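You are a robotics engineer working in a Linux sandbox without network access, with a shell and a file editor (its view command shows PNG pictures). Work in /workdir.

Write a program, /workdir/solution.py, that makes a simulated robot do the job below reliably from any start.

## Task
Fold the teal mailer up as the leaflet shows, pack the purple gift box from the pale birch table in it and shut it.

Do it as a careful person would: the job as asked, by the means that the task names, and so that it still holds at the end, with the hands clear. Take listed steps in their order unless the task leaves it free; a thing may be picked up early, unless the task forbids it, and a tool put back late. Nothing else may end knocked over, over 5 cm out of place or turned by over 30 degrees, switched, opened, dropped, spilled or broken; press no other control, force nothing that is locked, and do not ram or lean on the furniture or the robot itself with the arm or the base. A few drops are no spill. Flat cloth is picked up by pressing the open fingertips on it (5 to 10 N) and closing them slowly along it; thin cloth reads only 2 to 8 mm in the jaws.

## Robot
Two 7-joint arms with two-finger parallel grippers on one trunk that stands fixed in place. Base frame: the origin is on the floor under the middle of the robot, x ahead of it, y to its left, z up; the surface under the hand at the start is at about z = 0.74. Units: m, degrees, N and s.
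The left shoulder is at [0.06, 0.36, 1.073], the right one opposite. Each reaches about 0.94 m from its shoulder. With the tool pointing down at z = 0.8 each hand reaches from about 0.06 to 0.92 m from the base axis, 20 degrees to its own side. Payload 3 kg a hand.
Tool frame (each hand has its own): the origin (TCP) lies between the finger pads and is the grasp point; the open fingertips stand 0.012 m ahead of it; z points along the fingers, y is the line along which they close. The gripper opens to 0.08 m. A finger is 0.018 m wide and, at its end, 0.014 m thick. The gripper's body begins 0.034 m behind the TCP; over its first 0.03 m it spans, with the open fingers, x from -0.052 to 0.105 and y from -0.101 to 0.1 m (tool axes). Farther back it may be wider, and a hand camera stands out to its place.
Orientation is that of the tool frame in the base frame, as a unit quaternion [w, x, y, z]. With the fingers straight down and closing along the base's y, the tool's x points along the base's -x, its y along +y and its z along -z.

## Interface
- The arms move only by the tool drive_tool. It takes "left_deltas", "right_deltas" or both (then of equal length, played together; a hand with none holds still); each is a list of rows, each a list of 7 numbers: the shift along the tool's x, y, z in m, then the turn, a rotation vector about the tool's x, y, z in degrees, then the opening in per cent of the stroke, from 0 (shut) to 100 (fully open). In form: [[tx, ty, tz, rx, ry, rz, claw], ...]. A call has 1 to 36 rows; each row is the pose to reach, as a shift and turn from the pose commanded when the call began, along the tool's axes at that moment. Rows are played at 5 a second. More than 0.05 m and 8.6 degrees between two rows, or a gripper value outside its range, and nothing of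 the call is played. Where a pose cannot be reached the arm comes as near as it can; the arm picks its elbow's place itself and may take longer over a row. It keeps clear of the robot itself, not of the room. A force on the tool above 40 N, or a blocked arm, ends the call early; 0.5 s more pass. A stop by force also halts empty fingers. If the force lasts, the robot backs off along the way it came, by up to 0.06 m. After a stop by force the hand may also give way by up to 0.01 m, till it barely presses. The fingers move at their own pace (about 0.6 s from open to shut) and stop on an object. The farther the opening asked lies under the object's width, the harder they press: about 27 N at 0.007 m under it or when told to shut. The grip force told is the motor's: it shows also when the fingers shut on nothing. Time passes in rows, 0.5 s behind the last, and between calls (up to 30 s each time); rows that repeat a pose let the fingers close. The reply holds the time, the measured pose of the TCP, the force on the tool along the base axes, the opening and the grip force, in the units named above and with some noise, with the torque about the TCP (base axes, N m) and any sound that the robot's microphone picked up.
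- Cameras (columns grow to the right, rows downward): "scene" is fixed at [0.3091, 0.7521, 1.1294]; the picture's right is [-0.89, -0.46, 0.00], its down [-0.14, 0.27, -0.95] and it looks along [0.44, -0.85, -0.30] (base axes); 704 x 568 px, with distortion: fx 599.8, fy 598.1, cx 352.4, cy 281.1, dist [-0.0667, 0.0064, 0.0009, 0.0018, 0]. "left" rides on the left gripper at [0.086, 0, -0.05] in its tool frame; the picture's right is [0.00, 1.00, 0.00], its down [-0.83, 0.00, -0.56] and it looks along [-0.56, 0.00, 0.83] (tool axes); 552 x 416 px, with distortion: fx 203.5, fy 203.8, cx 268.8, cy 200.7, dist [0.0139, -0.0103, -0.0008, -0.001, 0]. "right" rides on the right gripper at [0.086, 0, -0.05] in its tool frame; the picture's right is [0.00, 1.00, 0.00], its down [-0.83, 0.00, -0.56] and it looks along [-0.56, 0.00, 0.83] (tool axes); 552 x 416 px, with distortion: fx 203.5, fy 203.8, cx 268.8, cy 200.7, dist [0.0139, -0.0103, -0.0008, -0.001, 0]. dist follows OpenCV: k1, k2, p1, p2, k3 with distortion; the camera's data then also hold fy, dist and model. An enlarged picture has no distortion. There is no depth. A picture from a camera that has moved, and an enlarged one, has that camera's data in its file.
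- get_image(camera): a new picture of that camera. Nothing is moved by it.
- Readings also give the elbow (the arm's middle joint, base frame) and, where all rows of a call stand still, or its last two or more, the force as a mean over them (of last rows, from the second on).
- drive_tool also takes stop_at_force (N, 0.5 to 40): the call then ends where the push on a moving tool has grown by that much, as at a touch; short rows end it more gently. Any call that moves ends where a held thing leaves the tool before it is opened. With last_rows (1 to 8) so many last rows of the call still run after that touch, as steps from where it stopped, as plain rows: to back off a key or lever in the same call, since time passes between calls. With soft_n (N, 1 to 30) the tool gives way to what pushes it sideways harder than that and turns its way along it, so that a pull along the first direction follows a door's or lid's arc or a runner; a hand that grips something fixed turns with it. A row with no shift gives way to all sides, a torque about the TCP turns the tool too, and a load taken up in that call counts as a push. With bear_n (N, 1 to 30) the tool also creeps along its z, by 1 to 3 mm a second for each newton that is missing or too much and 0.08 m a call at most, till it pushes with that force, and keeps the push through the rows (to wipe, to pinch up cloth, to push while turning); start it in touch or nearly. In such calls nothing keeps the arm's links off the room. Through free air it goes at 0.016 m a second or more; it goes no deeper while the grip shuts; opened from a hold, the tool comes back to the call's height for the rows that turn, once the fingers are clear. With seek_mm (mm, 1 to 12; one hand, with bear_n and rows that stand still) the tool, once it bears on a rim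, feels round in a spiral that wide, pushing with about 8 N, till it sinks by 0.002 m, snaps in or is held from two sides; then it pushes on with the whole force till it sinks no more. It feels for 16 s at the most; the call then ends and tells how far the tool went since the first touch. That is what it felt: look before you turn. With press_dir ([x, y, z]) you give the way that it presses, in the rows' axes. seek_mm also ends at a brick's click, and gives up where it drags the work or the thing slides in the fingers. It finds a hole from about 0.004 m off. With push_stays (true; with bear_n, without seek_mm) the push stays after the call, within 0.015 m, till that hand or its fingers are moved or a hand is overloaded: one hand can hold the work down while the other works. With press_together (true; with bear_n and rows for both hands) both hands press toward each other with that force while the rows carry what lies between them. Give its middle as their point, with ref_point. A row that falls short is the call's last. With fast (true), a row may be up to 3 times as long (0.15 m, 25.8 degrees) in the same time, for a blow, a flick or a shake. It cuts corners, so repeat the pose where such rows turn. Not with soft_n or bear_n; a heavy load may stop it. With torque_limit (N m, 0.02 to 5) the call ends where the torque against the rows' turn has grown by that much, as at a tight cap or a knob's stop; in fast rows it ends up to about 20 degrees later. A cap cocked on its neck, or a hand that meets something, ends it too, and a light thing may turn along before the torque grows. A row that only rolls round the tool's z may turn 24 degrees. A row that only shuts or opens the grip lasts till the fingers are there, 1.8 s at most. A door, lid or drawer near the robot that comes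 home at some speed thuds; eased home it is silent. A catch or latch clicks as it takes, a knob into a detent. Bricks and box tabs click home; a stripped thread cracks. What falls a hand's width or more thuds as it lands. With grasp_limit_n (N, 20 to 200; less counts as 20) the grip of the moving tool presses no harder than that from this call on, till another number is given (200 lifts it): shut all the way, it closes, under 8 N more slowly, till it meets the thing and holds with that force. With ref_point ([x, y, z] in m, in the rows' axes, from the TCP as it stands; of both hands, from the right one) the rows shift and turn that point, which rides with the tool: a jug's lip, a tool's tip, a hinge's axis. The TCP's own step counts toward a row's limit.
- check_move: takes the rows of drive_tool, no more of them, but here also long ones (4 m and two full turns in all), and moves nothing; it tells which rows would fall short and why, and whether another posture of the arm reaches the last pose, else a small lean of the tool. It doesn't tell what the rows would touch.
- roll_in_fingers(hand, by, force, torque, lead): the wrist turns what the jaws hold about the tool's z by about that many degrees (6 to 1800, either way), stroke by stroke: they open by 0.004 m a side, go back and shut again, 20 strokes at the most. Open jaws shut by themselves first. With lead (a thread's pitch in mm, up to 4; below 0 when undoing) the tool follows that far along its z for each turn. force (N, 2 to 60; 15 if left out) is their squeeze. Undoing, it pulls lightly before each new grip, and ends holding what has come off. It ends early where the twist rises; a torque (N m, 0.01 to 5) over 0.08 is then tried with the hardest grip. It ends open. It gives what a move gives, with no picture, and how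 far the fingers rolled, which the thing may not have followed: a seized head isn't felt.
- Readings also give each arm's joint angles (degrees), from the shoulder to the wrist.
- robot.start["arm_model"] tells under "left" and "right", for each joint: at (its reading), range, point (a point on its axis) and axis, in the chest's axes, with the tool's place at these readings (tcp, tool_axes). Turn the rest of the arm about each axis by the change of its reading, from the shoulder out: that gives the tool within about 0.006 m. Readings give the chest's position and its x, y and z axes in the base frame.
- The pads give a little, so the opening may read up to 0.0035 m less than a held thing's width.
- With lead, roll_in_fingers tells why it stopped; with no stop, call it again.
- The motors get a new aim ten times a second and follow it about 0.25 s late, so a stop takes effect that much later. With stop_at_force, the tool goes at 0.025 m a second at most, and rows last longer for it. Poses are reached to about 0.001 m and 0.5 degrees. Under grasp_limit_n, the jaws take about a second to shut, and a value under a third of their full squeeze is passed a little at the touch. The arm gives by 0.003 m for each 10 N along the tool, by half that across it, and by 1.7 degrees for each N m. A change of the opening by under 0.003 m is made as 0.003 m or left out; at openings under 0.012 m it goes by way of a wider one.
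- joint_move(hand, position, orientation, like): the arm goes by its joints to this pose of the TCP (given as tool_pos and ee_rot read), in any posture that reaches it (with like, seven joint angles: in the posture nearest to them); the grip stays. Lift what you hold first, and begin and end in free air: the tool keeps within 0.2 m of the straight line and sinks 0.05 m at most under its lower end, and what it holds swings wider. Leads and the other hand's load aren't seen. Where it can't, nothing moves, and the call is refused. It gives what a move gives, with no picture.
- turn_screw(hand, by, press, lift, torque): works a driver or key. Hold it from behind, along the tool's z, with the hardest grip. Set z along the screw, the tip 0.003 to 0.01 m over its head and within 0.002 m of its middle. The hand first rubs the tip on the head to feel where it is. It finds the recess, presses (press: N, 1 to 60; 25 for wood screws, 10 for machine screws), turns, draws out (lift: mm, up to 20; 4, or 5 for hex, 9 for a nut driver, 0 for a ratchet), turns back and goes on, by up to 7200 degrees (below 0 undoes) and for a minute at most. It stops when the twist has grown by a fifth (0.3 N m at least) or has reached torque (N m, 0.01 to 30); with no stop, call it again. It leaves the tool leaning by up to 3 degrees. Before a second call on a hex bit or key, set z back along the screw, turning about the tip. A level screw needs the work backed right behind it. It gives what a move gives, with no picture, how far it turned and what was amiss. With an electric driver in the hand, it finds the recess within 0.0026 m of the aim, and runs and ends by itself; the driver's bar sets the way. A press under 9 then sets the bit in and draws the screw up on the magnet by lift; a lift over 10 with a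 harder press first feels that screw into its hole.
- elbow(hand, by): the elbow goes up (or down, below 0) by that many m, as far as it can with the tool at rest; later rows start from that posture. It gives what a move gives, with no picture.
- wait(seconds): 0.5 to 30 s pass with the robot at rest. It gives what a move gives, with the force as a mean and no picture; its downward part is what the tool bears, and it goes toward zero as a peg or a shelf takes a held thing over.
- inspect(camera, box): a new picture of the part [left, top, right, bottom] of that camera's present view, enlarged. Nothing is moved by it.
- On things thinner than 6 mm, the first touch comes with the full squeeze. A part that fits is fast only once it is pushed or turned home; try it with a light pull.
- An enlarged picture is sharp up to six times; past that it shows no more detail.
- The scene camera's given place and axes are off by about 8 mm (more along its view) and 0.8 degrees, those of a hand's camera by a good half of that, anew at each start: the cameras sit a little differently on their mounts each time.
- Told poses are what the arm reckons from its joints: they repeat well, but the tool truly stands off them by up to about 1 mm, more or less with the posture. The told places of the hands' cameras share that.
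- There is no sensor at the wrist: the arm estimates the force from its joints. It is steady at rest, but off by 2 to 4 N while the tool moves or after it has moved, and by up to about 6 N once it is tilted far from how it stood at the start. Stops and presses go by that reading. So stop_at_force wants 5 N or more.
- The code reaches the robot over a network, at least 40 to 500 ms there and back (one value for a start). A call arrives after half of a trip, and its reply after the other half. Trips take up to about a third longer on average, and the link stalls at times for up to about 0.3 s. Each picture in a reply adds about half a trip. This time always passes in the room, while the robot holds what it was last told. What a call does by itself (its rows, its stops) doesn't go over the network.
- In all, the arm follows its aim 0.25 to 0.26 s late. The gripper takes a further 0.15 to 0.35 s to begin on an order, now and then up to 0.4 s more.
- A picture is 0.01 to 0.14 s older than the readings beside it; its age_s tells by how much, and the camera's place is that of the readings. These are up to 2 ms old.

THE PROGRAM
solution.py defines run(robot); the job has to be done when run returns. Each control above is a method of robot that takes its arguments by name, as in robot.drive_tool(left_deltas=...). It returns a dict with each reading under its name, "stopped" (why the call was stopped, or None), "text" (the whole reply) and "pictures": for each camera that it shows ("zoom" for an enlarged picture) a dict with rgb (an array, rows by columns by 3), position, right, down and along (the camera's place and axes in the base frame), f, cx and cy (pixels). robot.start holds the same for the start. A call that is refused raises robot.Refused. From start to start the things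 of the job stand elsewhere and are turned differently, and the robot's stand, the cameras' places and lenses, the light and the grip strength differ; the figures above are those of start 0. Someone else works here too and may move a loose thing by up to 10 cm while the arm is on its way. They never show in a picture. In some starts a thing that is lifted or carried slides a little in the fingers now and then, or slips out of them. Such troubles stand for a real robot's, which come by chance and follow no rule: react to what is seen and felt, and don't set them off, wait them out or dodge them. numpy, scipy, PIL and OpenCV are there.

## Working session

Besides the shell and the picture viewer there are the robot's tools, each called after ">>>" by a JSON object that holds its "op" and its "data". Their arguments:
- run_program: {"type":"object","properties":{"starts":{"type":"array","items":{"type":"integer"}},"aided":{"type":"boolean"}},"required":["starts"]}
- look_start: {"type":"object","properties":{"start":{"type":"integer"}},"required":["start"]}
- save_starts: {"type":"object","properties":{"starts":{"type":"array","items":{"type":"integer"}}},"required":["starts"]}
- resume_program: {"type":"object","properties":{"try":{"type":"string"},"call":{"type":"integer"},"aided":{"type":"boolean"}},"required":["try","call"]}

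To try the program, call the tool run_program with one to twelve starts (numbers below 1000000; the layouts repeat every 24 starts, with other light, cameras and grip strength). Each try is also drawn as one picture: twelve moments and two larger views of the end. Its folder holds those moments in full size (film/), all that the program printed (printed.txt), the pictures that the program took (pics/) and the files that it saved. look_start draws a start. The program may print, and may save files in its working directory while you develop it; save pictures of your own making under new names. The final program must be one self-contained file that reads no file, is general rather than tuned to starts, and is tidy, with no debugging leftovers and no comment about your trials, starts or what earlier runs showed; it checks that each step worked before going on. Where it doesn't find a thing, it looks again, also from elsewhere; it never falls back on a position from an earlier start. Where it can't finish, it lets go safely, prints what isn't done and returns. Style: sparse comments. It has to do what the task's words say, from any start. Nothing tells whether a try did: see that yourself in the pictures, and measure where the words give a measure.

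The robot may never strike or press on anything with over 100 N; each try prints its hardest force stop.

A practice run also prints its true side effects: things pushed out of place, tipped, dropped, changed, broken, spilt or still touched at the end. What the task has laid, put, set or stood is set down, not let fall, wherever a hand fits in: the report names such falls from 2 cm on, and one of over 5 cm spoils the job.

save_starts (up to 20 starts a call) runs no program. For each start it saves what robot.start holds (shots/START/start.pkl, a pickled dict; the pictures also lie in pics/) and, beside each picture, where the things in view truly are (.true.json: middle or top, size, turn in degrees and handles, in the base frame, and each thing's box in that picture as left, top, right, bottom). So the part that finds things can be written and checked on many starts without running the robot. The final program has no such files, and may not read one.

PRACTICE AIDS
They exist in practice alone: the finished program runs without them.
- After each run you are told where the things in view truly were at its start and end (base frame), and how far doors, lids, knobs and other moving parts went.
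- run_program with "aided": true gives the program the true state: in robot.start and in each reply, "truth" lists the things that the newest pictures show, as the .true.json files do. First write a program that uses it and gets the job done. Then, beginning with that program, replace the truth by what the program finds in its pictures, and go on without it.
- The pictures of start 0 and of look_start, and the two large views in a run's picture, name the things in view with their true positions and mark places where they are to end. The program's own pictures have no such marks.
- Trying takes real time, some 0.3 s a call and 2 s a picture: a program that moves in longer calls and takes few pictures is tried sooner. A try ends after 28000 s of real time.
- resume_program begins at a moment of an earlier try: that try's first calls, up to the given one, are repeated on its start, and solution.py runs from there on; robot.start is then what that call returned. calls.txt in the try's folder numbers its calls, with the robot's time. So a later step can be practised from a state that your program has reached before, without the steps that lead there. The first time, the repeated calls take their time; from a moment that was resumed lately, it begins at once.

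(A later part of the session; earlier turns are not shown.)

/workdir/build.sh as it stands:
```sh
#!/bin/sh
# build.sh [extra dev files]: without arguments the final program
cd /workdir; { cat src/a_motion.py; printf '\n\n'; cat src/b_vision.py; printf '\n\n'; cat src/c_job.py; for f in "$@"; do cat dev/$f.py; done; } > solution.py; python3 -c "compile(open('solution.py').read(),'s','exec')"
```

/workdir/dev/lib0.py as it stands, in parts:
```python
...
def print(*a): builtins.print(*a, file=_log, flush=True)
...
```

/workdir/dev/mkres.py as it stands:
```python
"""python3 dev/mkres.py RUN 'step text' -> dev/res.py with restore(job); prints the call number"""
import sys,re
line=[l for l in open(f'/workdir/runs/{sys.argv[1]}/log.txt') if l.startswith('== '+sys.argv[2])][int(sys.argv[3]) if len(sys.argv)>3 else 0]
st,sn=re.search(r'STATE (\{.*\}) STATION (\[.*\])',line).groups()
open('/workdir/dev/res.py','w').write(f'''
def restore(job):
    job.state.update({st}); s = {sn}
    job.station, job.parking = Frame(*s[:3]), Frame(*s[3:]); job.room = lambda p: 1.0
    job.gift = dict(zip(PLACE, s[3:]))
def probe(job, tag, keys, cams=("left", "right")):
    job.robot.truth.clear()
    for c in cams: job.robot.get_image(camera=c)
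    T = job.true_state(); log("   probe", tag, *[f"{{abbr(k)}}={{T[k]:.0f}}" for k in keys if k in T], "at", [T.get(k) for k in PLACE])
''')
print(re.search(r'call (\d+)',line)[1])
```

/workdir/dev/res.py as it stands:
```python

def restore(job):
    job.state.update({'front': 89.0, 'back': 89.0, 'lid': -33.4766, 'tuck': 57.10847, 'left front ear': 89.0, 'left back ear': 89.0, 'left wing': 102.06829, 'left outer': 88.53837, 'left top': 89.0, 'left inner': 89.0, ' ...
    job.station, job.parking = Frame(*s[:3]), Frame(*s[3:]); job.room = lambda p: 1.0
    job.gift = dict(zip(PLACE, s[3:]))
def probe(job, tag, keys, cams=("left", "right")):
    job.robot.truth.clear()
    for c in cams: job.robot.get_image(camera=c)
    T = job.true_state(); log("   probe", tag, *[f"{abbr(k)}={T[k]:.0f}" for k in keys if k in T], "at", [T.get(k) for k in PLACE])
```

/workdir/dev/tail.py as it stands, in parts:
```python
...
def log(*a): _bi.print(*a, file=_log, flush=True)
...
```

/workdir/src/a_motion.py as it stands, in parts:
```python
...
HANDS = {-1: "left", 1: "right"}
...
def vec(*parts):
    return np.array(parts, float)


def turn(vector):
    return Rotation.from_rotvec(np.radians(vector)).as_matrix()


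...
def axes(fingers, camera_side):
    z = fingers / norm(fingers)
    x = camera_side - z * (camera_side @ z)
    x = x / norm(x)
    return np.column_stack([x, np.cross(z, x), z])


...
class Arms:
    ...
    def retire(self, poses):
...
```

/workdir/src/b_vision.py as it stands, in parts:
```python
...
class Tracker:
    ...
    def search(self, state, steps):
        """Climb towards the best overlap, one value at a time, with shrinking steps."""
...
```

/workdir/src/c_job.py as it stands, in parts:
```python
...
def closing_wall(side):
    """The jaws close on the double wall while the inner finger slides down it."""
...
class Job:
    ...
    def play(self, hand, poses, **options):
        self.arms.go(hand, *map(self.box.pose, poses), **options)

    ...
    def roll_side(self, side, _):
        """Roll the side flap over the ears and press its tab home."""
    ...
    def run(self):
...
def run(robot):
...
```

>>> {"op": "resume_program", "data": {"try": "069_start6", "call": 277, "aided": true}}

```text
start 6: the program ran to its end; ended at 725 s after 26 calls; force stops 0; side effects: none; picture: runs/072_start6/film.png
truly, at the start (base frame, m): teal mailer middle [0.649, 0.255, 0.741], turned 0.0 degrees; gift box middle [0.568, -0.061, 0.75], turned -17.0 degrees; teal mailer inside top [0.649, 0.259, 0.742], turned 0.0 degrees; gift box middle [0.69, -0.13, 0.75], turned 3.0 degrees; teal mailer left lid wing middle [0.557, 0.403, 0.741], turned to 0.0 degrees (shut 90.0, open 0.0); teal mailer left back ear middle [0.545, 0.327, 0.741], turned to 0.0 degrees (shut 90.0, open 0.0); teal mailer left inner wall middle [0.493, 0.256, 0.741], turned to -0.0 degrees (shut 90.0, open 0.0); teal mailer left wall top middle [0.517,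 0.255, 0.741], turned to -0.0 degrees (shut 90.0, open 0.0); teal mailer left outer wall middle [0.541, 0.255, 0.741], turned to -0.0 degrees (shut 90.0, open 0.0); teal mailer front wall middle [0.649, 0.182, 0.741], turned to 0.0 degrees (shut 90.0, open 0.0); teal mailer lid middle [0.65, 0.4, 0.741], turned to -0.0 degrees (shut 90.0, open 0.0); teal mailer tuck flap middle [0.65, 0.469, 0.741], turned to -0.0 degrees (shut 90.0, open 0.0); teal mailer left front ear middle [0.544, 0.184, 0.741], turned to -0.0 degrees (shut 90.0, open 0.0); teal mailer back wall middle [0.65, 0.328, 0.741], turned to -0.0 degrees (shut 90.0, open 0.0); teal mailer right front ear middle [0.754, 0.183, 0.741], turned to -0.0 degrees (shut 90.0, open 0.0); gift box middle [0.69, 0.55, 0.75], turned 5.0 degrees
truly, at the end (base frame, m): teal mailer middle [0.583, 0.037, 0.741], turned -86.0 degrees; teal mailer right wall top middle [0.589, -0.047, 0.785], turned to 90.9 degrees (shut 90.0, open 0.0); teal mailer left wall top middle [0.576, 0.12, 0.785], turned to 87.3 degrees (shut 90.0, open 0.0); teal mailer right front ear middle [0.56, -0.049, 0.762], turned to 89.4 degrees (shut 90.0, open 0.0); teal mailer right outer wall middle [0.589, -0.049, 0.763], turned to 89.4 degrees (shut 90.0, open 0.0); teal mailer right inner wall middle [0.589, -0.044, 0.764], turned to 88.2 degrees (shut 90.0, open 0.0); teal mailer left outer wall middle [0.576, 0.122, 0.763], turned to 89.4 degrees (shut 90.0, open 0.0); teal mailer left inner wall middle [0.577, 0.117, 0.764], turned to 91.8 degrees (shut 90.0, open 0.0); teal mailer left lid wing middle [0.576, 0.11, 0.768], turned to 103.4 degrees (shut 90.0, open 0.0); gift box middle [0.69, -0.13, 0.75], turned 3.0 degrees; teal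 mailer lid middle [0.583, 0.037, 0.783], turned to 91.5 degrees (shut 90.0, open 0.0); teal mailer front wall middle [0.532, 0.033, 0.763], turned to 89.5 degrees (shut 90.0, open 0.0); teal mailer tuck flap middle [0.534, 0.033, 0.762], turned to 87.9 degrees (shut 90.0, open 0.0); teal mailer back wall middle [0.633, 0.041, 0.763], turned to 90.9 degrees (shut 90.0, open 0.0); gift box middle [0.69, 0.55, 0.75], turned 5.0 degrees
truly, parts that move: teal mailer left lid wing turns from 90 (shut) to 0 (open) degrees: 0 at the start, 0 to 133 on the way, 103.4 at the end; teal mailer left back ear turns from 90 (shut) to 0 (open) degrees: 0 at the start, 0 to 0 on the way, 0 at the end; teal mailer left inner wall turns from 90 (shut) to 0 (open) degrees: -0 at the start, -0 to 91.8 on the way, 91.8 at the end; teal mailer left wall top turns from 90 (shut) to 0 (open) degrees: -0 at the start, -0 to 87.3 on the way, 87.3 at the end; teal mailer left outer wall turns from 90 (shut) to 0 (open) degrees: -0 at the start, -0 to 89.4 on the way, 89.4 at the end; teal mailer front wall turns from 90 (shut) to 0 (open) degrees: 0 at the start, 0 to 89.5 on the way, 89.5 at the end; teal mailer lid turns from 90 (shut) to 0 (open) degrees: -0 at the start, -0 to 91.5 on the way, 91.5 at the end; teal mailer tuck flap turns from 90 (shut) to 0 (open) degrees: -0 at the start, -0 to 97.2 on the way, 87.9 at the end
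Done 23 724.9
```

```bash
cd /workdir; sed 's/ q=\[[^]]*\]//g; s/STATE.*//' runs/072_start6/log.txt | cut -c1-170; python3 dev/obs.py 3 520 072_start6:1,2
```

```text
#1 t=674.8 drive n=3 l p=[0.5197 0.2993 1.0399] F=[-0.9, 0.4, -1.0] w=0.08 g=0.1 r p=[ 0.5193 -0.2007  1.04  ] F=[1.5, 0.5, -0.2] w=0.08 g=0.0 
#2 t=675.8 joint n=0 l p=[0.5198 0.3003 1.0401] F=[-0.4, -1.8, -1.4] w=0.08 g=0.2 
#3 t=676.6 joint n=0 r p=[ 0.5193 -0.2003  1.0402] F=[2.4, 0.1, 0.0] w=0.08 g=0.1 
#6 t=678.4 drive n=5 l p=[0.5188 0.2101 0.8745] F=[-0.3, 0.0, -0.6] w=0.08 g=0.1 
#8 t=680.7 drive n=8 l p=[0.5194 0.3003 1.0397] F=[-0.9, -0.3, -2.3] w=0.08 g=0.1 r p=[ 0.5193 -0.2002  1.0398] F=[2.0, 0.0, 0.8] w=0.08 g=0.0 
   look obs01 0.91 true=(0.583,0.038,-86.0) err=(-0.7,-1.4,0.4) fro=90/89 bac=91/89 lid=80/82 tuc=97/89 lw=104/102 lo=89/89 lt=87/89 rw=94/94 ro=89/90 rt=91/89
82.2827860068851 89.44840003181571
== shut the lid (call 8, t=680.7) 
#9 t=685.5 drive n=14 l p=[0.5582 0.1305 0.8006] F=[-0.6, -0.1, -0.4] w=0.0 g=34.0 
#10 t=687.2 drive n=6 l p=[0.5581 0.1302 0.7947] F=[-0.3, 0.1, 11.9] w=0.0 g=33.8 
#11 t=690.6 drive n=14 r p=[0.526  0.0123 0.8104] F=[1.9, -0.2, -0.5] w=0.0749 g=0.1 
#12 t=696.6 drive n=27 r p=[0.5417 0.0134 0.8412] F=[0.7, -0.7, -0.7] w=0.0749 g=0.1 
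#13 t=703.4 drive n=31 r p=[0.5495 0.0142 0.8116] F=[1.1, -0.4, 1.3] w=0.031 g=0.1 
#14 t=705.6 drive n=8 r p=[0.5366 0.0129 0.8098] F=[1.5, -1.2, -0.8] w=0.0602 g=0.1 
#15 t=707.1 drive n=5 l p=[0.5467 0.1597 0.8281] F=[-0.3, 0.2, -2.9] w=0.0 g=33.8 
#16 t=710.1 drive n=12 r p=[0.5359 0.013  0.7956] F=[-0.1, -2.6, 7.6] w=0.0598 g=0.1 
#17 t=717.7 wait n=0 l p=[0.5466 0.1595 0.8279] F=[-0.3, 0.0, -2.9] w=0.0 g=33.8 r p=[0.536  0.013  0.7956] F=[0.0, -2.4, 7.4] w=0.0598 g=0.1 
#18 t=720.7 drive n=12 l p=[0.5193 0.3007 1.0395] F=[-0.3, -0.8, -2.0] w=0.0797 g=0.1 r p=[ 0.5191 -0.2002  1.0399] F=[0.4, 0.9, 1.0] w=0.08 g=0.2 
#21 t=722.5 drive n=5 l p=[0.5189 0.2104 0.8743] F=[0.1, 0.2, -0.5] w=0.0797 g=0.1 
#23 t=724.9 drive n=8 l p=[0.5195 0.3008 1.04  ] F=[-0.6, -0.3, -2.2] w=0.0797 g=0.1 r p=[ 0.5189 -0.1996  1.0401] F=[0.8, 0.3, -0.3] w=0.08 g=0.0 
   look obs02 0.94 true=(0.583,0.037,-86.0) err=(-0.5,-1.2,0.4) fro=90/89 bac=91/89 lid=92/108 tuc=88/89 lw=103/102 lo=89/89 lt=87/89 li=92/89 rfe=89/89 rw=94/94 ro=89/90
108.09633280999087 88.51030725432672
```

View /workdir/tmp/m.png

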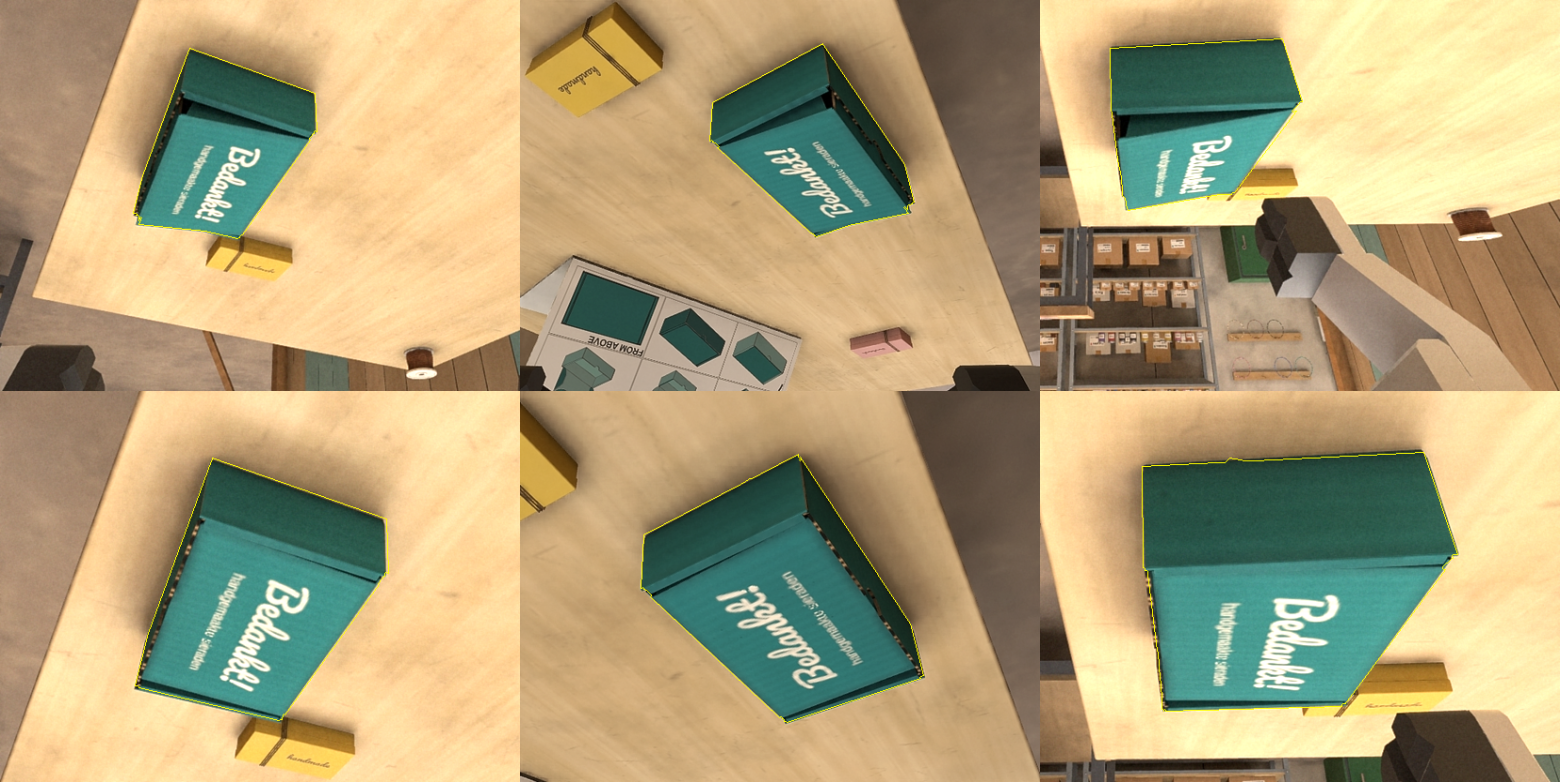

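```bash
cd /workdir; ./build.sh tail
```

```text
(no output)
```

>>> {"op": "run_program", "data": {"starts": [0,7,9,12,13], "aided": true}}

```text
start 0: the program ran to its end; ended at 722 s after 306 calls; force stops 0; side effects: none; picture: runs/073_start0/film.png
truly, at the start (base frame, m): teal mailer middle [0.604, 0.042, 0.741], turned -89.0 degrees; gift box middle [0.67, -0.192, 0.75], turned -89.0 degrees; teal mailer inside top [0.608, 0.042, 0.742], turned -89.0 degrees; gift box middle [0.69, -0.28, 0.75], turned 3.0 degrees; teal mailer left inner wall middle [0.602, 0.198, 0.741], turned to 0.0 degrees (shut 90.0, open 0.0); teal mailer left wall top middle [0.602, 0.174, 0.741], turned to 0.0 degrees (shut 90.0, open 0.0); teal mailer right inner wall middle [0.605, -0.114, 0.741], turned to 0.0 degrees (shut 90.0, open 0.0); teal mailer left outer wall middle [0.603, 0.15, 0.741], turned to -0.0 degrees (shut 90.0, open 0.0); teal mailer right wall top middle [0.605, -0.091, 0.741], turned to 0.0 degrees (shut 90.0, open 0.0); teal mailer left back ear middle [0.674, 0.147, 0.741], turned to 0.0 degrees (shut 90.0, open 0.0); teal mailer left front ear middle [0.531, 0.146, 0.741], turned to -0.0 degrees (shut 90.0, open 0.0); teal mailer right outer wall middle [0.605, -0.066, 0.741], turned to -0.0 degrees (shut 90.0, open 0.0); gift box middle [0.69, 0.4, 0.75], turned 5.0 degrees; teal mailer right front ear middle [0.533, -0.064, 0.741], turned to -0.0 degrees (shut 90.0, open 0.0); teal mailer right back ear middle [0.676, -0.063, 0.741], turned to 0.0 degrees (shut 90.0, open 0.0); teal mailer left lid wing middle [0.75, 0.136, 0.741], turned to 0.0 degrees (shut 90.0, open 0.0)
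truly, at the end (base frame, m): teal mailer middle [0.582, -0.017, 0.741], turned -85.0 degrees; gift box middle [0.582, -0.017, 0.752], turned -86.0 degrees; teal mailer inside top [0.586, -0.016, 0.742], turned -85.0 degrees; teal mailer right wall top middle [0.589, -0.1, 0.785], turned to 89.1 degrees (shut 90.0, open 0.0); teal mailer left wall top middle [0.575, 0.067, 0.785], turned to 89.9 degrees (shut 90.0, open 0.0); teal mailer right outer wall middle [0.589, -0.103, 0.763], turned to 89.4 degrees (shut 90.0, open 0.0); teal mailer right lid wing middle [0.587, -0.093, 0.767], turned to 94.7 degrees (shut 90.0, open 0.0); teal mailer right inner wall middle [0.588, -0.097, 0.764], turned to 90.0 degrees (shut 90.0, open 0.0); teal mailer left outer wall middle [0.575, 0.069, 0.763], turned to 89.4 degrees (shut 90.0, open 0.0); teal mailer left inner wall middle [0.575, 0.064, 0.764], turned to 89.2 degrees (shut 90.0, open 0.0); gift box middle [0.69, -0.28, 0.75], turned 3.0 degrees; teal mailer left lid wing middle [0.575, 0.057, 0.768], turned to 103.3 degrees (shut 90.0, open 0.0); teal mailer lid middle [0.582, -0.017, 0.783], turned to 91.5 degrees (shut 90.0, open 0.0); teal mailer front wall middle [0.531, -0.021, 0.763], turned to 89.4 degrees (shut 90.0, open 0.0); teal mailer tuck flap middle [0.533, -0.021, 0.762], turned to 87.9 degrees (shut 90.0, open 0.0); gift box middle [0.69, 0.4, 0.75], turned 5.0 degrees
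truly, parts that move: teal mailer left inner wall turns from 90 (shut) to 0 (open) degrees: 0 at the start, 0 to 106.7 on the way, 89.2 at the end; teal mailer left wall top turns from 90 (shut) to 0 (open) degrees: 0 at the start, -0.2 to 101.5 on the way, 89.9 at the end; teal mailer right inner wall turns from 90 (shut) to 0 (open) degrees: 0 at the start, 0 to 108.6 on the way, 90 at the end; teal mailer left outer wall turns from 90 (shut) to 0 (open) degrees: -0 at the start, -0 to 90.6 on the way, 89.4 at the end; teal mailer right wall top turns from 90 (shut) to 0 (open) degrees: 0 at the start, -0.2 to 95.7 on the way, 89.1 at the end; teal mailer left back ear turns from 90 (shut) to 0 (open) degrees: 0 at the start, 0 to 142.3 on the way, 89.4 at the end; teal mailer left front ear turns from 90 (shut) to 0 (open) degrees: -0 at the start, -10.1 to 141.6 on the way, 89.4 at the end; teal mailer right outer wall turns from 90 (shut) to 0 (open) degrees: -0 at the start, -0 to 90.6 on the way, 89.4 at the end
Done 306 721.9

start 7: the program ran to its end; ended at 772 s after 335 calls; force stops 0; side effects: none; picture: runs/073_start7/film.png
truly, at the start (base frame, m): teal mailer middle [0.675, 0.104, 0.741], turned -57.0 degrees; gift box middle [0.599, -0.23, 0.75], turned -176.0 degrees; teal mailer inside top [0.678, 0.106, 0.742], turned -57.0 degrees; teal mailer left inner wall middle [0.589, 0.234, 0.741], turned to 0.0 degrees (shut 90.0, open 0.0); teal mailer left front ear middle [0.558, 0.152, 0.741], turned to -0.0 degrees (shut 90.0, open 0.0); teal mailer left wall top middle [0.602, 0.214, 0.741], turned to 0.0 degrees (shut 90.0, open 0.0); teal mailer left outer wall middle [0.616, 0.194, 0.741], turned to -0.0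 degrees (shut 90.0, open 0.0); teal mailer left back ear middle [0.677, 0.231, 0.741], turned to 0.0 degrees (shut 90.0, open 0.0); teal mailer front wall middle [0.614, 0.064, 0.741], turned to 0.0 degrees (shut 90.0, open 0.0); gift box middle [0.74, -0.33, 0.75], turned 3.0 degrees; teal mailer left lid wing middle [0.747, 0.263, 0.741], turned to 0.0 degrees (shut 90.0, open 0.0); gift box middle [0.74, 0.35, 0.75], turned 5.0 degrees; teal mailer back wall middle [0.736, 0.144, 0.741], turned to -0.0 degrees (shut 90.0, open 0.0); teal mailer right front ear middle [0.673, -0.023, 0.741], turned to -0.0 degrees (shut 90.0, open 0.0); teal mailer lid middle [0.796, 0.183, 0.741], turned to -0.0 degrees (shut 90.0, open 0.0)
truly, at the end (base frame, m): teal mailer middle [0.579, -0.017, 0.741], turned -85.0 degrees; gift box middle [0.579, -0.019, 0.752], turned -85.0 degrees; teal mailer inside top [0.583, -0.017, 0.742], turned -85.0 degrees; teal mailer right wall top middle [0.587, -0.1, 0.785], turned to 79.4 degrees (shut 90.0, open 0.0); teal mailer right outer wall middle [0.587, -0.103, 0.763], turned to 89.4 degrees (shut 90.0, open 0.0); teal mailer left wall top middle [0.571, 0.067, 0.785], turned to 88.7 degrees (shut 90.0, open 0.0); teal mailer right lid wing middle [0.584, -0.093, 0.767], turned to 94.6 degrees (shut 90.0, open 0.0); teal mailer right inner wall middle [0.586, -0.097, 0.765], turned to 99.5 degrees (shut 90.0, open 0.0); teal mailer left outer wall middle [0.571, 0.069, 0.763], turned to 89.4 degrees (shut 90.0, open 0.0); teal mailer left inner wall middle [0.571, 0.064, 0.764], turned to 90.4 degrees (shut 90.0, open 0.0); teal mailer left lid wing middle [0.57, 0.056, 0.768], turned to 103.4 degrees (shut 90.0, open 0.0); gift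 box middle [0.74, -0.33, 0.75], turned 3.0 degrees; teal mailer lid middle [0.579, -0.017, 0.783], turned to 91.0 degrees (shut 90.0, open 0.0); gift box middle [0.74, 0.35, 0.75], turned 5.0 degrees; teal mailer front wall middle [0.528, -0.022, 0.763], turned to 88.9 degrees (shut 90.0, open 0.0); teal mailer tuck flap middle [0.53, -0.022, 0.762], turned to 88.4 degrees (shut 90.0, open 0.0)
truly, parts that move: teal mailer left inner wall turns from 90 (shut) to 0 (open) degrees: 0 at the start, 0 to 107.3 on the way, 90.4 at the end; teal mailer left front ear turns from 90 (shut) to 0 (open) degrees: -0 at the start, -9.6 to 142.6 on the way, 89.4 at the end; teal mailer left wall top turns from 90 (shut) to 0 (open) degrees: 0 at the start, -0.2 to 89.5 on the way, 88.7 at the end; teal mailer left outer wall turns from 90 (shut) to 0 (open) degrees: -0 at the start, -0 to 90.6 on the way, 89.4 at the end; teal mailer left back ear turns from 90 (shut) to 0 (open) degrees: 0 at the start, 0 to 142.5 on the way, 89.4 at the end; teal mailer front wall turns from 90 (shut) to 0 (open) degrees: 0 at the start, 0 to 142.1 on the way, 88.9 at the end; teal mailer left lid wing turns from 90 (shut) to 0 (open) degrees: 0 at the start, -10.5 to 172 on the way, 103.4 at the end; teal mailer back wall turns from 90 (shut) to 0 (open) degrees: -0 at the start, -0 to 135.9 on the way, 91.3 at the end
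Done 335 771.7

start 9: the program ran to its end; ended at 724 s after 298 calls; force stops 0; side effects: none; picture: runs/073_start9/film.png
truly, at the start (base frame, m): teal mailer middle [0.706, 0.19, 0.741], turned 34.0 degrees; gift box middle [0.635, -0.076, 0.75], turned -76.0 degrees; teal mailer inside top [0.703, 0.193, 0.742], turned 34.0 degrees; teal mailer left lid wing middle [0.546, 0.26, 0.741], turned to 0.0 degrees (shut 90.0, open 0.0); gift box middle [0.74, -0.18, 0.75], turned 3.0 degrees; teal mailer tuck flap middle [0.587, 0.367, 0.741], turned to -0.0 degrees (shut 90.0, open 0.0); teal mailer left back ear middle [0.579, 0.191, 0.741], turned to 0.0 degrees (shut 90.0, open 0.0); teal mailer lid middle [0.625, 0.31, 0.741], turned to -0.0 degrees (shut 90.0, open 0.0); teal mailer back wall middle [0.665, 0.251, 0.741], turned to -0.0 degrees (shut 90.0, open 0.0); teal mailer left inner wall middle [0.576, 0.103, 0.741], turned to 0.0 degrees (shut 90.0, open 0.0); teal mailer left wall top middle [0.596, 0.116, 0.741], turned to 0.0 degrees (shut 90.0, open 0.0); teal mailer left front ear middle [0.658, 0.072, 0.741], turned to -0.0 degrees (shut 90.0, open 0.0); teal mailer left outer wall middle [0.616, 0.13, 0.741], turned to -0.0 degrees (shut 90.0, open 0.0); teal mailer right lid wing middle [0.701, 0.364, 0.741], turned to 0.0 degrees (shut 90.0, open 0.0); teal mailer right back ear middle [0.753, 0.308, 0.741], turned to 0.0 degrees (shut 90.0, open 0.0); teal mailer front wall middle [0.746, 0.129, 0.741], turned to 0.0 degrees (shut 90.0, open 0.0)
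truly, at the end (base frame, m): teal mailer middle [0.582, -0.01, 0.741], turned -86.0 degrees; gift box middle [0.582, -0.013, 0.752], turned -87.0 degrees; teal mailer inside top [0.586, -0.01, 0.742], turned -86.0 degrees; teal mailer right wall top middle [0.587, -0.094, 0.785], turned to 90.0 degrees (shut 90.0, open 0.0); teal mailer left wall top middle [0.576, 0.074, 0.785], turned to 88.0 degrees (shut 90.0, open 0.0); teal mailer right outer wall middle [0.587, -0.096, 0.763], turned to 89.4 degrees (shut 90.0, open 0.0); teal mailer right lid wing middle [0.585, -0.086, 0.767], turned to 94.7 degrees (shut 90.0, open 0.0); teal mailer right inner wall middle [0.587, -0.091, 0.764], turned to 89.1 degrees (shut 90.0, open 0.0); teal mailer left outer wall middle [0.576, 0.076, 0.763], turned to 89.4 degrees (shut 90.0, open 0.0); teal mailer left inner wall middle [0.576, 0.071, 0.764], turned to 91.1 degrees (shut 90.0, open 0.0); teal mailer left lid wing middle [0.575, 0.064, 0.768], turned to 103.3 degrees (shut 90.0, open 0.0); gift box middle [0.74, -0.18, 0.75], turned 3.0 degrees; teal mailer lid middle [0.582, -0.01, 0.783], turned to 91.3 degrees (shut 90.0, open 0.0); teal mailer front wall middle [0.53, -0.013, 0.763], turned to 89.4 degrees (shut 90.0, open 0.0); teal mailer tuck flap middle [0.532, -0.013, 0.762], turned to 88.0 degrees (shut 90.0, open 0.0); teal mailer back wall middle [0.632, -0.007, 0.763], turned to 91.0 degrees (shut 90.0, open 0.0)
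truly, parts that move: teal mailer left lid wing turns from 90 (shut) to 0 (open) degrees: 0 at the start, -11.3 to 172 on the way, 103.3 at the end; teal mailer tuck flap turns from 90 (shut) to 0 (open) degrees: -0 at the start, -0 to 122.1 on the way, 88 at the end; teal mailer left back ear turns from 90 (shut) to 0 (open) degrees: 0 at the start, 0 to 142.6 on the way, 89.4 at the end; teal mailer lid turns from 90 (shut) to 0 (open) degrees: -0 at the start, -64.9 to 91.4 on the way, 91.3 at the end; teal mailer back wall turns from 90 (shut) to 0 (open) degrees: -0 at the start, -0 to 135.5 on the way, 91 at the end; teal mailer left inner wall turns from 90 (shut) to 0 (open) degrees: 0 at the start, 0 to 102.1 on the way, 91.1 at the end; teal mailer left wall top turns from 90 (shut) to 0 (open) degrees: 0 at the start, -0.2 to 102 on the way, 88 at the end; teal mailer left front ear turns from 90 (shut) to 0 (open) degrees: -0 at the start, -12 to 141.8 on the way, 89.4 at the end
Done 298 724.1

start 12: the program ran to its end; ended at 885 s after 319 calls; force stops 0; side effects: none; picture: runs/073_start12/film.png
truly, at the start (base frame, m): teal mailer middle [0.652, 0.009, 0.741], turned -89.0 degrees; gift box middle [0.713, -0.206, 0.75], turned -157.0 degrees; teal mailer inside top [0.656, 0.009, 0.742], turned -89.0 degrees; gift box middle [0.69, 0.35, 0.75], turned 5.0 degrees; teal mailer left inner wall middle [0.649, 0.165, 0.741], turned to 0.0 degrees (shut 90.0, open 0.0); teal mailer left wall top middle [0.649, 0.142, 0.741], turned to 0.0 degrees (shut 90.0, open 0.0); teal mailer left outer wall middle [0.65, 0.117, 0.741], turned to -0.0 degrees (shut 90.0, open 0.0); teal mailer left front ear middle [0.579,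 0.113, 0.741], turned to -0.0 degrees (shut 90.0, open 0.0); teal mailer left back ear middle [0.721, 0.116, 0.741], turned to 0.0 degrees (shut 90.0, open 0.0); gift box middle [0.69, -0.33, 0.75], turned 3.0 degrees; teal mailer left lid wing middle [0.797, 0.105, 0.741], turned to 0.0 degrees (shut 90.0, open 0.0); teal mailer front wall middle [0.579, 0.008, 0.741], turned to 0.0 degrees (shut 90.0, open 0.0); teal mailer right inner wall middle [0.654, -0.147, 0.741], turned to 0.0 degrees (shut 90.0, open 0.0); teal mailer back wall middle [0.725, 0.01, 0.741], turned to -0.0 degrees (shut 90.0, open 0.0); teal mailer right wall top middle [0.654, -0.123, 0.741], turned to 0.0 degrees (shut 90.0, open 0.0); teal mailer right front ear middle [0.582, -0.097, 0.741], turned to -0.0 degrees (shut 90.0, open 0.0)
truly, at the end (base frame, m): teal mailer middle [0.575, -0.013, 0.741], turned -84.0 degrees; gift box middle [0.575, -0.015, 0.752], turned -84.0 degrees; teal mailer inside top [0.579, -0.013, 0.742], turned -84.0 degrees; teal mailer right wall top middle [0.584, -0.097, 0.785], turned to 88.9 degrees (shut 90.0, open 0.0); teal mailer left wall top middle [0.566, 0.07, 0.785], turned to 93.4 degrees (shut 90.0, open 0.0); teal mailer right outer wall middle [0.584, -0.099, 0.763], turned to 89.4 degrees (shut 90.0, open 0.0); teal mailer right lid wing middle [0.582, -0.089, 0.767], turned to 94.9 degrees (shut 90.0, open 0.0); teal mailer right inner wall middle [0.584, -0.094, 0.764], turned to 90.1 degrees (shut 90.0, open 0.0); teal mailer left outer wall middle [0.566, 0.072, 0.763], turned to 89.4 degrees (shut 90.0, open 0.0); teal mailer left inner wall middle [0.566, 0.067, 0.763], turned to 85.6 degrees (shut 90.0, open 0.0); teal mailer left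 lid wing middle [0.566, 0.06, 0.768], turned to 103.4 degrees (shut 90.0, open 0.0); gift box middle [0.69, -0.33, 0.75], turned 3.0 degrees; gift box middle [0.69, 0.35, 0.75], turned 5.0 degrees; teal mailer lid middle [0.575, -0.013, 0.783], turned to 91.5 degrees (shut 90.0, open 0.0); teal mailer front wall middle [0.524, -0.019, 0.763], turned to 89.4 degrees (shut 90.0, open 0.0); teal mailer tuck flap middle [0.526, -0.019, 0.762], turned to 87.9 degrees (shut 90.0, open 0.0)
truly, parts that move: teal mailer left inner wall turns from 90 (shut) to 0 (open) degrees: 0 at the start, 0 to 99.4 on the way, 85.6 at the end; teal mailer left wall top turns from 90 (shut) to 0 (open) degrees: 0 at the start, -0.2 to 98.3 on the way, 93.4 at the end; teal mailer left outer wall turns from 90 (shut) to 0 (open) degrees: -0 at the start, -0.1 to 90.6 on the way, 89.4 at the end; teal mailer left front ear turns from 90 (shut) to 0 (open) degrees: -0 at the start, -9 to 148.6 on the way, 89.4 at the end; teal mailer left back ear turns from 90 (shut) to 0 (open) degrees: 0 at the start, -2.7 to 147.5 on the way, 89.4 at the end; teal mailer left lid wing turns from 90 (shut) to 0 (open) degrees: 0 at the start, -10.2 to 172 on the way, 103.4 at the end; teal mailer front wall turns from 90 (shut) to 0 (open) degrees: 0 at the start, 0 to 141.8 on the way, 89.4 at the end; teal mailer right inner wall turns from 90 (shut) to 0 (open) degrees: 0 at the start, 0 to 105.7 on the way, 90.1 at the end
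Done 319 885.2

start 13: the program ran to its end; ended at 783 s after 307 calls; force stops 0; side effects: none; picture: runs/073_start13/film.png
truly, at the start (base frame, m): teal mailer middle [0.673, -0.001, 0.741], turned -23.0 degrees; gift box middle [0.664, -0.166, 0.75], turned 49.0 degrees; teal mailer inside top [0.674, 0.002, 0.742], turned -23.0 degrees; teal mailer left lid wing middle [0.644, 0.171, 0.741], turned to 0.0 degrees (shut 90.0, open 0.0); teal mailer left back ear middle [0.604, 0.105, 0.741], turned to 0.0 degrees (shut 90.0, open 0.0); teal mailer left front ear middle [0.548, -0.026, 0.741], turned to -0.0 degrees (shut 90.0, open 0.0); teal mailer front wall middle [0.644, -0.068, 0.741], turned to 0.0 degrees (shut 90.0, open 0.0); teal mailer left inner wall middle [0.529, 0.059, 0.741], turned to -0.0 degrees (shut 90.0, open 0.0); teal mailer left wall top middle [0.551, 0.05, 0.741], turned to -0.0 degrees (shut 90.0, open 0.0); teal mailer left outer wall middle [0.573, 0.041, 0.741], turned to -0.0 degrees (shut 90.0, open 0.0); teal mailer lid middle [0.729, 0.132, 0.741], turned to -0.0 degrees (shut 90.0, open 0.0); teal mailer tuck flap middle [0.756, 0.195, 0.741], turned to -0.0 degrees (shut 90.0, open 0.0); teal mailer back wall middle [0.701, 0.066, 0.741], turned to -0.0 degrees (shut 90.0, open 0.0); gift box middle [0.74, 0.35, 0.75], turned 5.0 degrees; gift box middle [0.74, -0.33, 0.75], turned 3.0 degrees; teal mailer right front ear middle [0.742, -0.108, 0.741], turned to -0.0 degrees (shut 90.0, open 0.0)
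truly, at the end (base frame, m): teal mailer middle [0.575, -0.017, 0.741], turned -87.0 degrees; gift box middle [0.573, -0.019, 0.752], turned 92.0 degrees; teal mailer inside top [0.579, -0.017, 0.742], turned -87.0 degrees; teal mailer right wall top middle [0.579, -0.101, 0.785], turned to 86.9 degrees (shut 90.0, open 0.0); teal mailer right outer wall middle [0.579, -0.103, 0.763], turned to 89.4 degrees (shut 90.0, open 0.0); teal mailer right lid wing middle [0.577, -0.094, 0.767], turned to 94.6 degrees (shut 90.0, open 0.0); teal mailer right inner wall middle [0.579, -0.098, 0.764], turned to 92.2 degrees (shut 90.0, open 0.0); teal mailer left wall top middle [0.57, 0.066, 0.785], turned to 94.0 degrees (shut 90.0, open 0.0); teal mailer left outer wall middle [0.57, 0.069, 0.763], turned to 89.4 degrees (shut 90.0, open 0.0); teal mailer left inner wall middle [0.571, 0.063, 0.763], turned to 85.0 degrees (shut 90.0, open 0.0); teal mailer left lid wing middle [0.57, 0.056, 0.768], turned to 103.3 degrees (shut 90.0, open 0.0); gift box middle [0.74, -0.33, 0.75], turned 3.0 degrees; teal mailer lid middle [0.575, -0.017, 0.783], turned to 91.5 degrees (shut 90.0, open 0.0); gift box middle [0.74, 0.35, 0.75], turned 5.0 degrees; teal mailer front wall middle [0.523, -0.02, 0.763], turned to 89.4 degrees (shut 90.0, open 0.0); teal mailer tuck flap middle [0.526, -0.02, 0.762], turned to 87.9 degrees (shut 90.0, open 0.0)
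truly, parts that move: teal mailer left lid wing turns from 90 (shut) to 0 (open) degrees: 0 at the start, -10.6 to 172 on the way, 103.3 at the end; teal mailer left back ear turns from 90 (shut) to 0 (open) degrees: 0 at the start, 0 to 142.3 on the way, 89.4 at the end; teal mailer left front ear turns from 90 (shut) to 0 (open) degrees: -0 at the start, -8.8 to 141.9 on the way, 89.4 at the end; teal mailer front wall turns from 90 (shut) to 0 (open) degrees: 0 at the start, 0 to 141.7 on the way, 89.4 at the end; teal mailer left inner wall turns from 90 (shut) to 0 (open) degrees: -0 at the start, -0 to 107.2 on the way, 85 at the end; teal mailer left wall top turns from 90 (shut) to 0 (open) degrees: -0 at the start, -0.2 to 97.5 on the way, 94 at the end; teal mailer left outer wall turns from 90 (shut) to 0 (open) degrees: -0 at the start, -0 to 90.5 on the way, 89.4 at the end; teal mailer lid turns from 90 (shut) to 0 (open) degrees: -0 at the start, -65.3 to 91.5 on the way, 91.5 at the end
Done 307 782.5
```

```bash
cd /workdir; cat > dev/sum.py <<'EOF'
"""python3 dev/sum.py RUN : only what stands out"""
import sys,re,subprocess
for l in subprocess.run(['python3','/workdir/dev/brief.py',sys.argv[1]],capture_output=True,text=True).stdout.split('\n'):
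    if l.startswith('####'): print(l[:330]); continue
    looks=re.findall(r'\[(.*?)\]',l); odd=[]
    for k in looks:
        e=re.search(r'\((.*?),(.*?),(.*?)\)',k)
        if e and max(abs(float(e[1])),abs(float(e[2])))>3 and not re.match('put|bring| ',l): odd.append('err')
        if any(abs(int(a)-int(b))>9 for n,a,b in re.findall(r'(\w+)=(-?\d+)/(-?\d+)',k) if n[-2:] not in('fe','be') and not (n=='lid' and int(a)>87)): odd.append('ang')
        c=re.search(r' (0\.\d\d)',k)
        if c and float(c[1])<0.89: odd.append('cov')
    f=re.search(r'Fmax=(\d+)',l)
    if odd or '!' in l or (len(looks)>1 and not l.startswith('bring')) or len(looks)>8 or (f and int(f[1])>25) or l.count('<g')>3 or (l.startswith('lock') and 'CLICK' not in l): print('  ',l[:300])
EOF
python3 dev/sum.py 073; for s in 0 7 9 12 13; do echo -n "$s: "; awk '/^== /{if(n)printf "%d%s ",n,c; n=0;c="-"} /probe/{n++; if(/CLICK/)c="c"}' runs/073_start$s/log.txt; echo; done; grep -h "probe r" runs/073_start7/log.txt | sed 's/ fr=.*//; s/probe//' | cut -c1-130
```

```text
#### 073_start0 Done 306 721.9
#### 073_start12 Done 319 885.2
   fold the left ears @104: [15 0.96 (-0.4,-0.1,-0.1) lfe=85/46 lbe=84/63] [16 0.96 (2.7,-0.8,0.9) lfe=88/84 lbe=87/99]
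#### 073_start13 Done 307 782.5
   fold the right ears @109: [15 0.96 (1.1,0.1,0.0) rfe=84/46 rbe=84/46] [16 0.95 (3.8,-0.5,1.0) rfe=88/84 rbe=88/99]
#### 073_start7 Done 335 771.7
   lock the right side @145: [18 0.96 (1.4,-1.0,-0.2) fro=90/89 bac=83/89 lid=-25/-34 lfe=79/84 rfe=89/89 rbe=90/89 ro=90/90 rt=78/89 ri=100/89] Fmax=31
   raise the left side @212: [20 0.96 (3.3,-0.1,0.8) lfe=84/84 lo=41/42]
   lock the left side @223: CLICK#233 [21 0.96 (2.0,-0.2,-0.2) bac=87/89 lid=-25/-27 lfe=89/89 lbe=89/89 lo=89/88 lt=89/89 li=90/89] Fmax=26
#### 073_start9 Done 298 724.1
0: 4c 4c 
7: 23- 4c 
9: 4c 4c 
12: 4c 4c 
13: 4c 4c 
    r z=0.026 o=0.013  F=[-0.9  1.7 -1.1] z=0.0261 w=0.0122 o/t/i=89.4/68.1/106.5 end=(-8.4,4.0)
    r z=0.026 o=0.0065  F=[-0.9  0.2 -1.8] z=0.0260 w=0.0067 o/t/i=89.9/68.5/111.1 end=(-4.7,3.7)
    r z=0.015 o=0.0065  F=[-1.4 -3.1 14.4] z=0.0209 w=0.0072 o/t/i=89.9/72.0/107.0 end=(-5.2,3.5)
    r z=0.024 o=0.01  F=[-0.3  2.  -0.7] z=0.0242 w=0.0103 o/t/i=89.6/70.1/107.2 end=(-6.4,3.7)
    r z=0.015 o=0.01  F=[-2.4 -1.2 14.1] z=0.0206 w=0.0102 o/t/i=90.2/73.8/102.9 end=(-7.0,3.4)
    r z=0.026 o=0.013  F=[-0.5  1.4 -2.4] z=0.0261 w=0.0133 o/t/i=89.3/69.8/103.8 end=(-9.2,4.0)
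    r z=0.026 o=0  F=[ 0.3  1.4 -2.2] z=0.0261 w=0.0062 o/t/i=89.8/70.2/110.0 end=(-4.3,3.6)
    r z=0.014 o=0  F=[-2.8 -5.3 28.3] z=0.0258 w=0.0062 o/t/i=90.3/70.0/110.3 end=(-4.2,3.6)
    r z=0.024 o=0.01  F=[-0.1  0.7 -2.1] z=0.0240 w=0.0104 o/t/i=89.6/64.5/110.8 end=(-7.8,4.2)
    r z=0.014 o=0.01  F=[ 0.   0.4 14.6] z=0.0205 w=0.0103 o/t/i=89.4/74.7/101.4 end=(-7.4,3.4)
    r z=0.026 o=0.013  F=[-0.2  0.5 -1.3] z=0.0262 w=0.0133 o/t/i=89.3/68.9/104.2 end=(-9.5,4.1)
    r z=0.026 o=0.007  F=[-0.7 -2.1 -2.1] z=0.0263 w=0.0071 o/t/i=90.1/68.8/110.0 end=(-5.3,3.7)
    r z=0.013 o=0.007  F=[-2.5 -2.7 18.1] z=0.0200 w=0.0076 o/t/i=89.7/80.5/98.4 end=(-5.5,2.8)
    r z=0.024 o=0.01  F=[-0.2  0.6 -1.2] z=0.0243 w=0.0092 o/t/i=89.5/77.2/101.6 end=(-5.5,3.1)
    r z=0.013 o=0.01  F=[ 0.7 -1.2 15.9] z=0.0196 w=0.0092 o/t/i=90.1/86.1/92.9 end=(-5.4,2.3)
    r z=0.026 o=0.013  F=[ 0.   1.1 -2.1] z=0.0260 w=0.0132 o/t/i=89.4/80.3/98.7 end=(-5.4,2.9)
    r z=0.026 o=0  F=[-0.5 -0.8 -1.3] z=0.0260 w=0.0062 o/t/i=89.6/80.1/100.5 end=(-4.2,2.8)
    r z=0.013 o=0  F=[-2.9 -6.2 30.6] z=0.0259 w=0.0064 o/t/i=90.4/80.4/100.2 end=(-4.2,2.8)
    r z=0.024 o=0.01  F=[-0.6  0.4 -1.9] z=0.0240 w=0.0104 o/t/i=89.5/75.7/103.2 end=(-5.4,3.2)
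    r z=0.013 o=0.01  F=[-3.4 -2.1 15.7] z=0.0197 w=0.0104 o/t/i=90.1/86.3/92.7 end=(-5.4,2.3)
    r z=0.026 o=0.013  F=[-0.8 -0.3 -1.4] z=0.0265 w=0.0134 o/t/i=89.4/80.9/98.0 end=(-5.4,2.8)
    r z=0.032 o=0.03  F=[-0.9  0.7 -1.8] z=0.0322 w=0.0304 o/t/i=89.4/80.1/98.9 end=(-5.4,2.9)
    r z=0.062 o=0.07  F=[-1.6  0.2 -2.6] z=0.0617 w=0.0698 o/t/i=89.5/78.5/100.4 end=(-5.4,3.0)
```

```bash
cd /workdir; python3 dev/mkres.py 073_start7 "lock the right"; cat > dev/x.py <<'EOF'
def bearing(side, z, opening, tilt=0):
    return vec(side * 0.0833, 0, z), turn(-Y * side * tilt) @ turn(X * 22) @ axes(-Z, -Y), opening
def press_tab(self, side):
    hand, clicks = HANDS[side], self.arms.clicks
    self.play(hand, closing_wall(side) + [bearing(side, 0.026, 0.013)], twist=4)
    log("fingers", bearing(side, 0.026, 0.013, 8)[1][:, 2])
    for st in [(0.026, 0.0065), (0.014, 0.0065), (0.0125, 0.0065), (0.011, 0.0065), (0.024, 0.01), (0.024, 0.018, 8), (0.018, 0.018, 8), (0.0165, 0.018, 8), (0.015, 0.018, 8), (0.013, 0.018, 8), (0.011, 0.018, 8), (0.026, 0.018, 8)]:
        with suppress(Setback): self.play(hand, [bearing(side, *st)] * 4, step=0.003)
    self.play(hand, [bearing(side, 0.032, 0.03)] * 5)
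Job.press_tab = press_tab
def main(job):
    restore(job); job.what = "lock the right side"; job.arms.retire(job.viewpoints)
    job.roll_side(1, 0); job.arms.retire(job.viewpoints)
EOF
./build.sh tail res x
```

```text
145
```

>>> {"op": "resume_program", "data": {"try": "073_start7", "call": 145, "aided": true}}

```text
start 7: the program ran to its end; ended at 426 s after 43 calls; force stops 0; side effects: none; picture: runs/074_start7/film.png
truly, at the start (base frame, m): teal mailer middle [0.675, 0.104, 0.741], turned -57.0 degrees; gift box middle [0.599, -0.23, 0.75], turned -176.0 degrees; teal mailer inside top [0.678, 0.106, 0.742], turned -57.0 degrees; teal mailer left inner wall middle [0.589, 0.234, 0.741], turned to 0.0 degrees (shut 90.0, open 0.0); teal mailer left front ear middle [0.558, 0.152, 0.741], turned to -0.0 degrees (shut 90.0, open 0.0); teal mailer left wall top middle [0.602, 0.214, 0.741], turned to 0.0 degrees (shut 90.0, open 0.0); teal mailer left outer wall middle [0.616, 0.194, 0.741], turned to -0.0 degrees (shut 90.0, open 0.0); teal mailer left back ear middle [0.677, 0.231, 0.741], turned to 0.0 degrees (shut 90.0, open 0.0); teal mailer front wall middle [0.614, 0.064, 0.741], turned to 0.0 degrees (shut 90.0, open 0.0); gift box middle [0.74, -0.33, 0.75], turned 3.0 degrees; teal mailer left lid wing middle [0.747, 0.263, 0.741], turned to 0.0 degrees (shut 90.0, open 0.0); gift box middle [0.74, 0.35, 0.75], turned 5.0 degrees; teal mailer back wall middle [0.736, 0.144, 0.741], turned to -0.0 degrees (shut 90.0, open 0.0); teal mailer right front ear middle [0.673, -0.023, 0.741], turned to -0.0 degrees (shut 90.0, open 0.0); teal mailer lid middle [0.796, 0.183, 0.741], turned to -0.0 degrees (shut 90.0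, open 0.0)
truly, at the end (base frame, m): teal mailer middle [0.566, -0.004, 0.741], turned -99.0 degrees; gift box middle [0.602, -0.378, 0.75], turned -90.0 degrees; teal mailer inside top [0.57, -0.004, 0.742], turned -99.0 degrees; teal mailer right lid wing middle [0.629, -0.107, 0.831], turned to -0.1 degrees (shut 90.0, open 0.0); teal mailer left lid wing middle [0.657, 0.077, 0.831], turned to -0.8 degrees (shut 90.0, open 0.0); teal mailer tuck flap middle [0.673, -0.02, 0.89], turned to 1.3 degrees (shut 90.0, open 0.0); teal mailer right wall top middle [0.553, -0.086, 0.785], turned to 92.8 degrees (shut 90.0, open 0.0); teal mailer left inner wall middle [0.59, 0.151, 0.741], turned to 0.2 degrees (shut 90.0, open 0.0); teal mailer right back ear middle [0.583, -0.091, 0.762], turned to 89.4 degrees (shut 90.0, open 0.0); teal mailer right outer wall middle [0.553, -0.089, 0.763], turned to 89.4 degrees (shut 90.0, open 0.0); teal mailer right inner wall middle [0.554, -0.084, 0.763], turned to 86.3 degrees (shut 90.0, open 0.0); teal mailer lid middle [0.641, -0.015, 0.829], turned to -25.2 degrees (shut 90.0, open 0.0); teal mailer left wall top middle [0.586, 0.127, 0.741], turned to -0.2 degrees (shut 90.0, open 0.0); teal mailer left front ear middle [0.549, 0.086, 0.762], turned to 83.9 degrees (shut 90.0, open 0.0); teal mailer right front ear middle [0.524, -0.082, 0.762], turned to 89.4 degrees (shut 90.0, open 0.0); teal mailer left back ear middle [0.609, 0.077, 0.762], turned to 84.0 degrees (shut 90.0, open 0.0)
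truly, parts that move: teal mailer left inner wall turns from 90 (shut) to 0 (open) degrees: 0 at the start, 0 to 0.2 on the way, 0.2 at the end; teal mailer left front ear turns from 90 (shut) to 0 (open) degrees: -0 at the start, -9.6 to 142.6 on the way, 83.9 at the end; teal mailer left wall top turns from 90 (shut) to 0 (open) degrees: 0 at the start, -0.2 to 0 on the way, -0.2 at the end; teal mailer left outer wall turns from 90 (shut) to 0 (open) degrees: -0 at the start, -0 to 0.4 on the way, 0.4 at the end; teal mailer left back ear turns from 90 (shut) to 0 (open) degrees: 0 at the start, 0 to 142.5 on the way, 84 at the end; teal mailer front wall turns from 90 (shut) to 0 (open) degrees: 0 at the start, 0 to 142.1 on the way, 87.9 at the end; teal mailer left lid wing turns from 90 (shut) to 0 (open) degrees: 0 at the start, -11.9 to 0 on the way, -0.8 at the end; teal mailer back wall turns from 90 (shut) to 0 (open) degrees: -0 at the start, -0 to 135.9 on the way, 84.4 at the end
Done 40 426.0
```

```bash
cd /workdir; grep -h "probe\|passed\|fingers" runs/074_start7/log.txt | sed 's/ q=\[[^]]*\]//g; s/ fr=.*//; s/probe//' | cut -c1-130
```

```text
    r z=0.026 o=0.013  F=[-1.1  2.1 -1.1] z=0.0259 w=0.0124 o/t/i=89.4/66.4/107.0 end=(-9.2,4.3)
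fingers [ 0.129   0.3746 -0.9182]
    r z=0.026 o=0.0065  F=[-1.  -0.8 -1.9] z=0.0262 w=0.0062 o/t/i=90.0/65.8/114.2 end=(-4.3,3.9)
    r z=0.014 o=0.0065  F=[-3.7 -4.6 17.9] z=0.0203 w=0.0072 o/t/i=90.0/81.0/98.2 end=(-5.2,2.7)
    r z=0.0125 o=0.0065  F=[-2.5 -1.5 18.3] z=0.0198 w=0.0073 o/t/i=89.5/88.2/91.2 end=(-5.1,2.2)
    r z=0.011 o=0.0065  F=[-1.4 -4.5 23.5] z=0.0196 w=0.0074 o/t/i=89.8/89.8/90.3 end=(-4.6,2.0)
    r z=0.024 o=0.01  F=[ 0.2  0.1 -2.1] z=0.0240 w=0.0102 o/t/i=89.3/90.0/89.1 end=(-5.4,2.1)
    r z=0.024 o=0.018  F=[-0.7 -0.2 -1.4] z=0.0243 w=0.0182 o/t/i=89.3/89.8/89.2 end=(-5.4,2.1)
    r z=0.018 o=0.018  F=[-1.3 -1.2  3.9] z=0.0197 w=0.0182 o/t/i=89.4/89.8/89.3 end=(-5.4,2.1)
    r z=0.0165 o=0.018  F=[-1.4 -1.6  6.6] z=0.0196 w=0.0181 o/t/i=89.7/89.8/89.3 end=(-5.4,2.0)
    r z=0.015 o=0.018  F=[-3.2 -1.6 11.5] z=0.0195 w=0.0181 o/t/i=90.2/89.8/89.2 end=(-5.5,2.0)
    r z=0.013 o=0.018  F=[-3.9 -3.  16.5] z=0.0193 w=0.018 o/t/i=90.5/91.1/88.0 end=(-5.4,1.9)
    r z=0.011 o=0.018  F=[-4.3 -4.2 19. ] z=0.0192 w=0.0179 o/t/i=90.7/92.8/86.5 end=(-5.2,1.7)
    r z=0.026 o=0.018  F=[-0.6  0.  -2. ] z=0.0257 w=0.0182 o/t/i=89.3/92.8/86.3 end=(-5.4,1.8)
    r z=0.032 o=0.03  F=[ 0.3  1.2 -0.4] z=0.0319 w=0.0302 o/t/i=89.3/92.8/86.3 end=(-5.4,1.8)
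```

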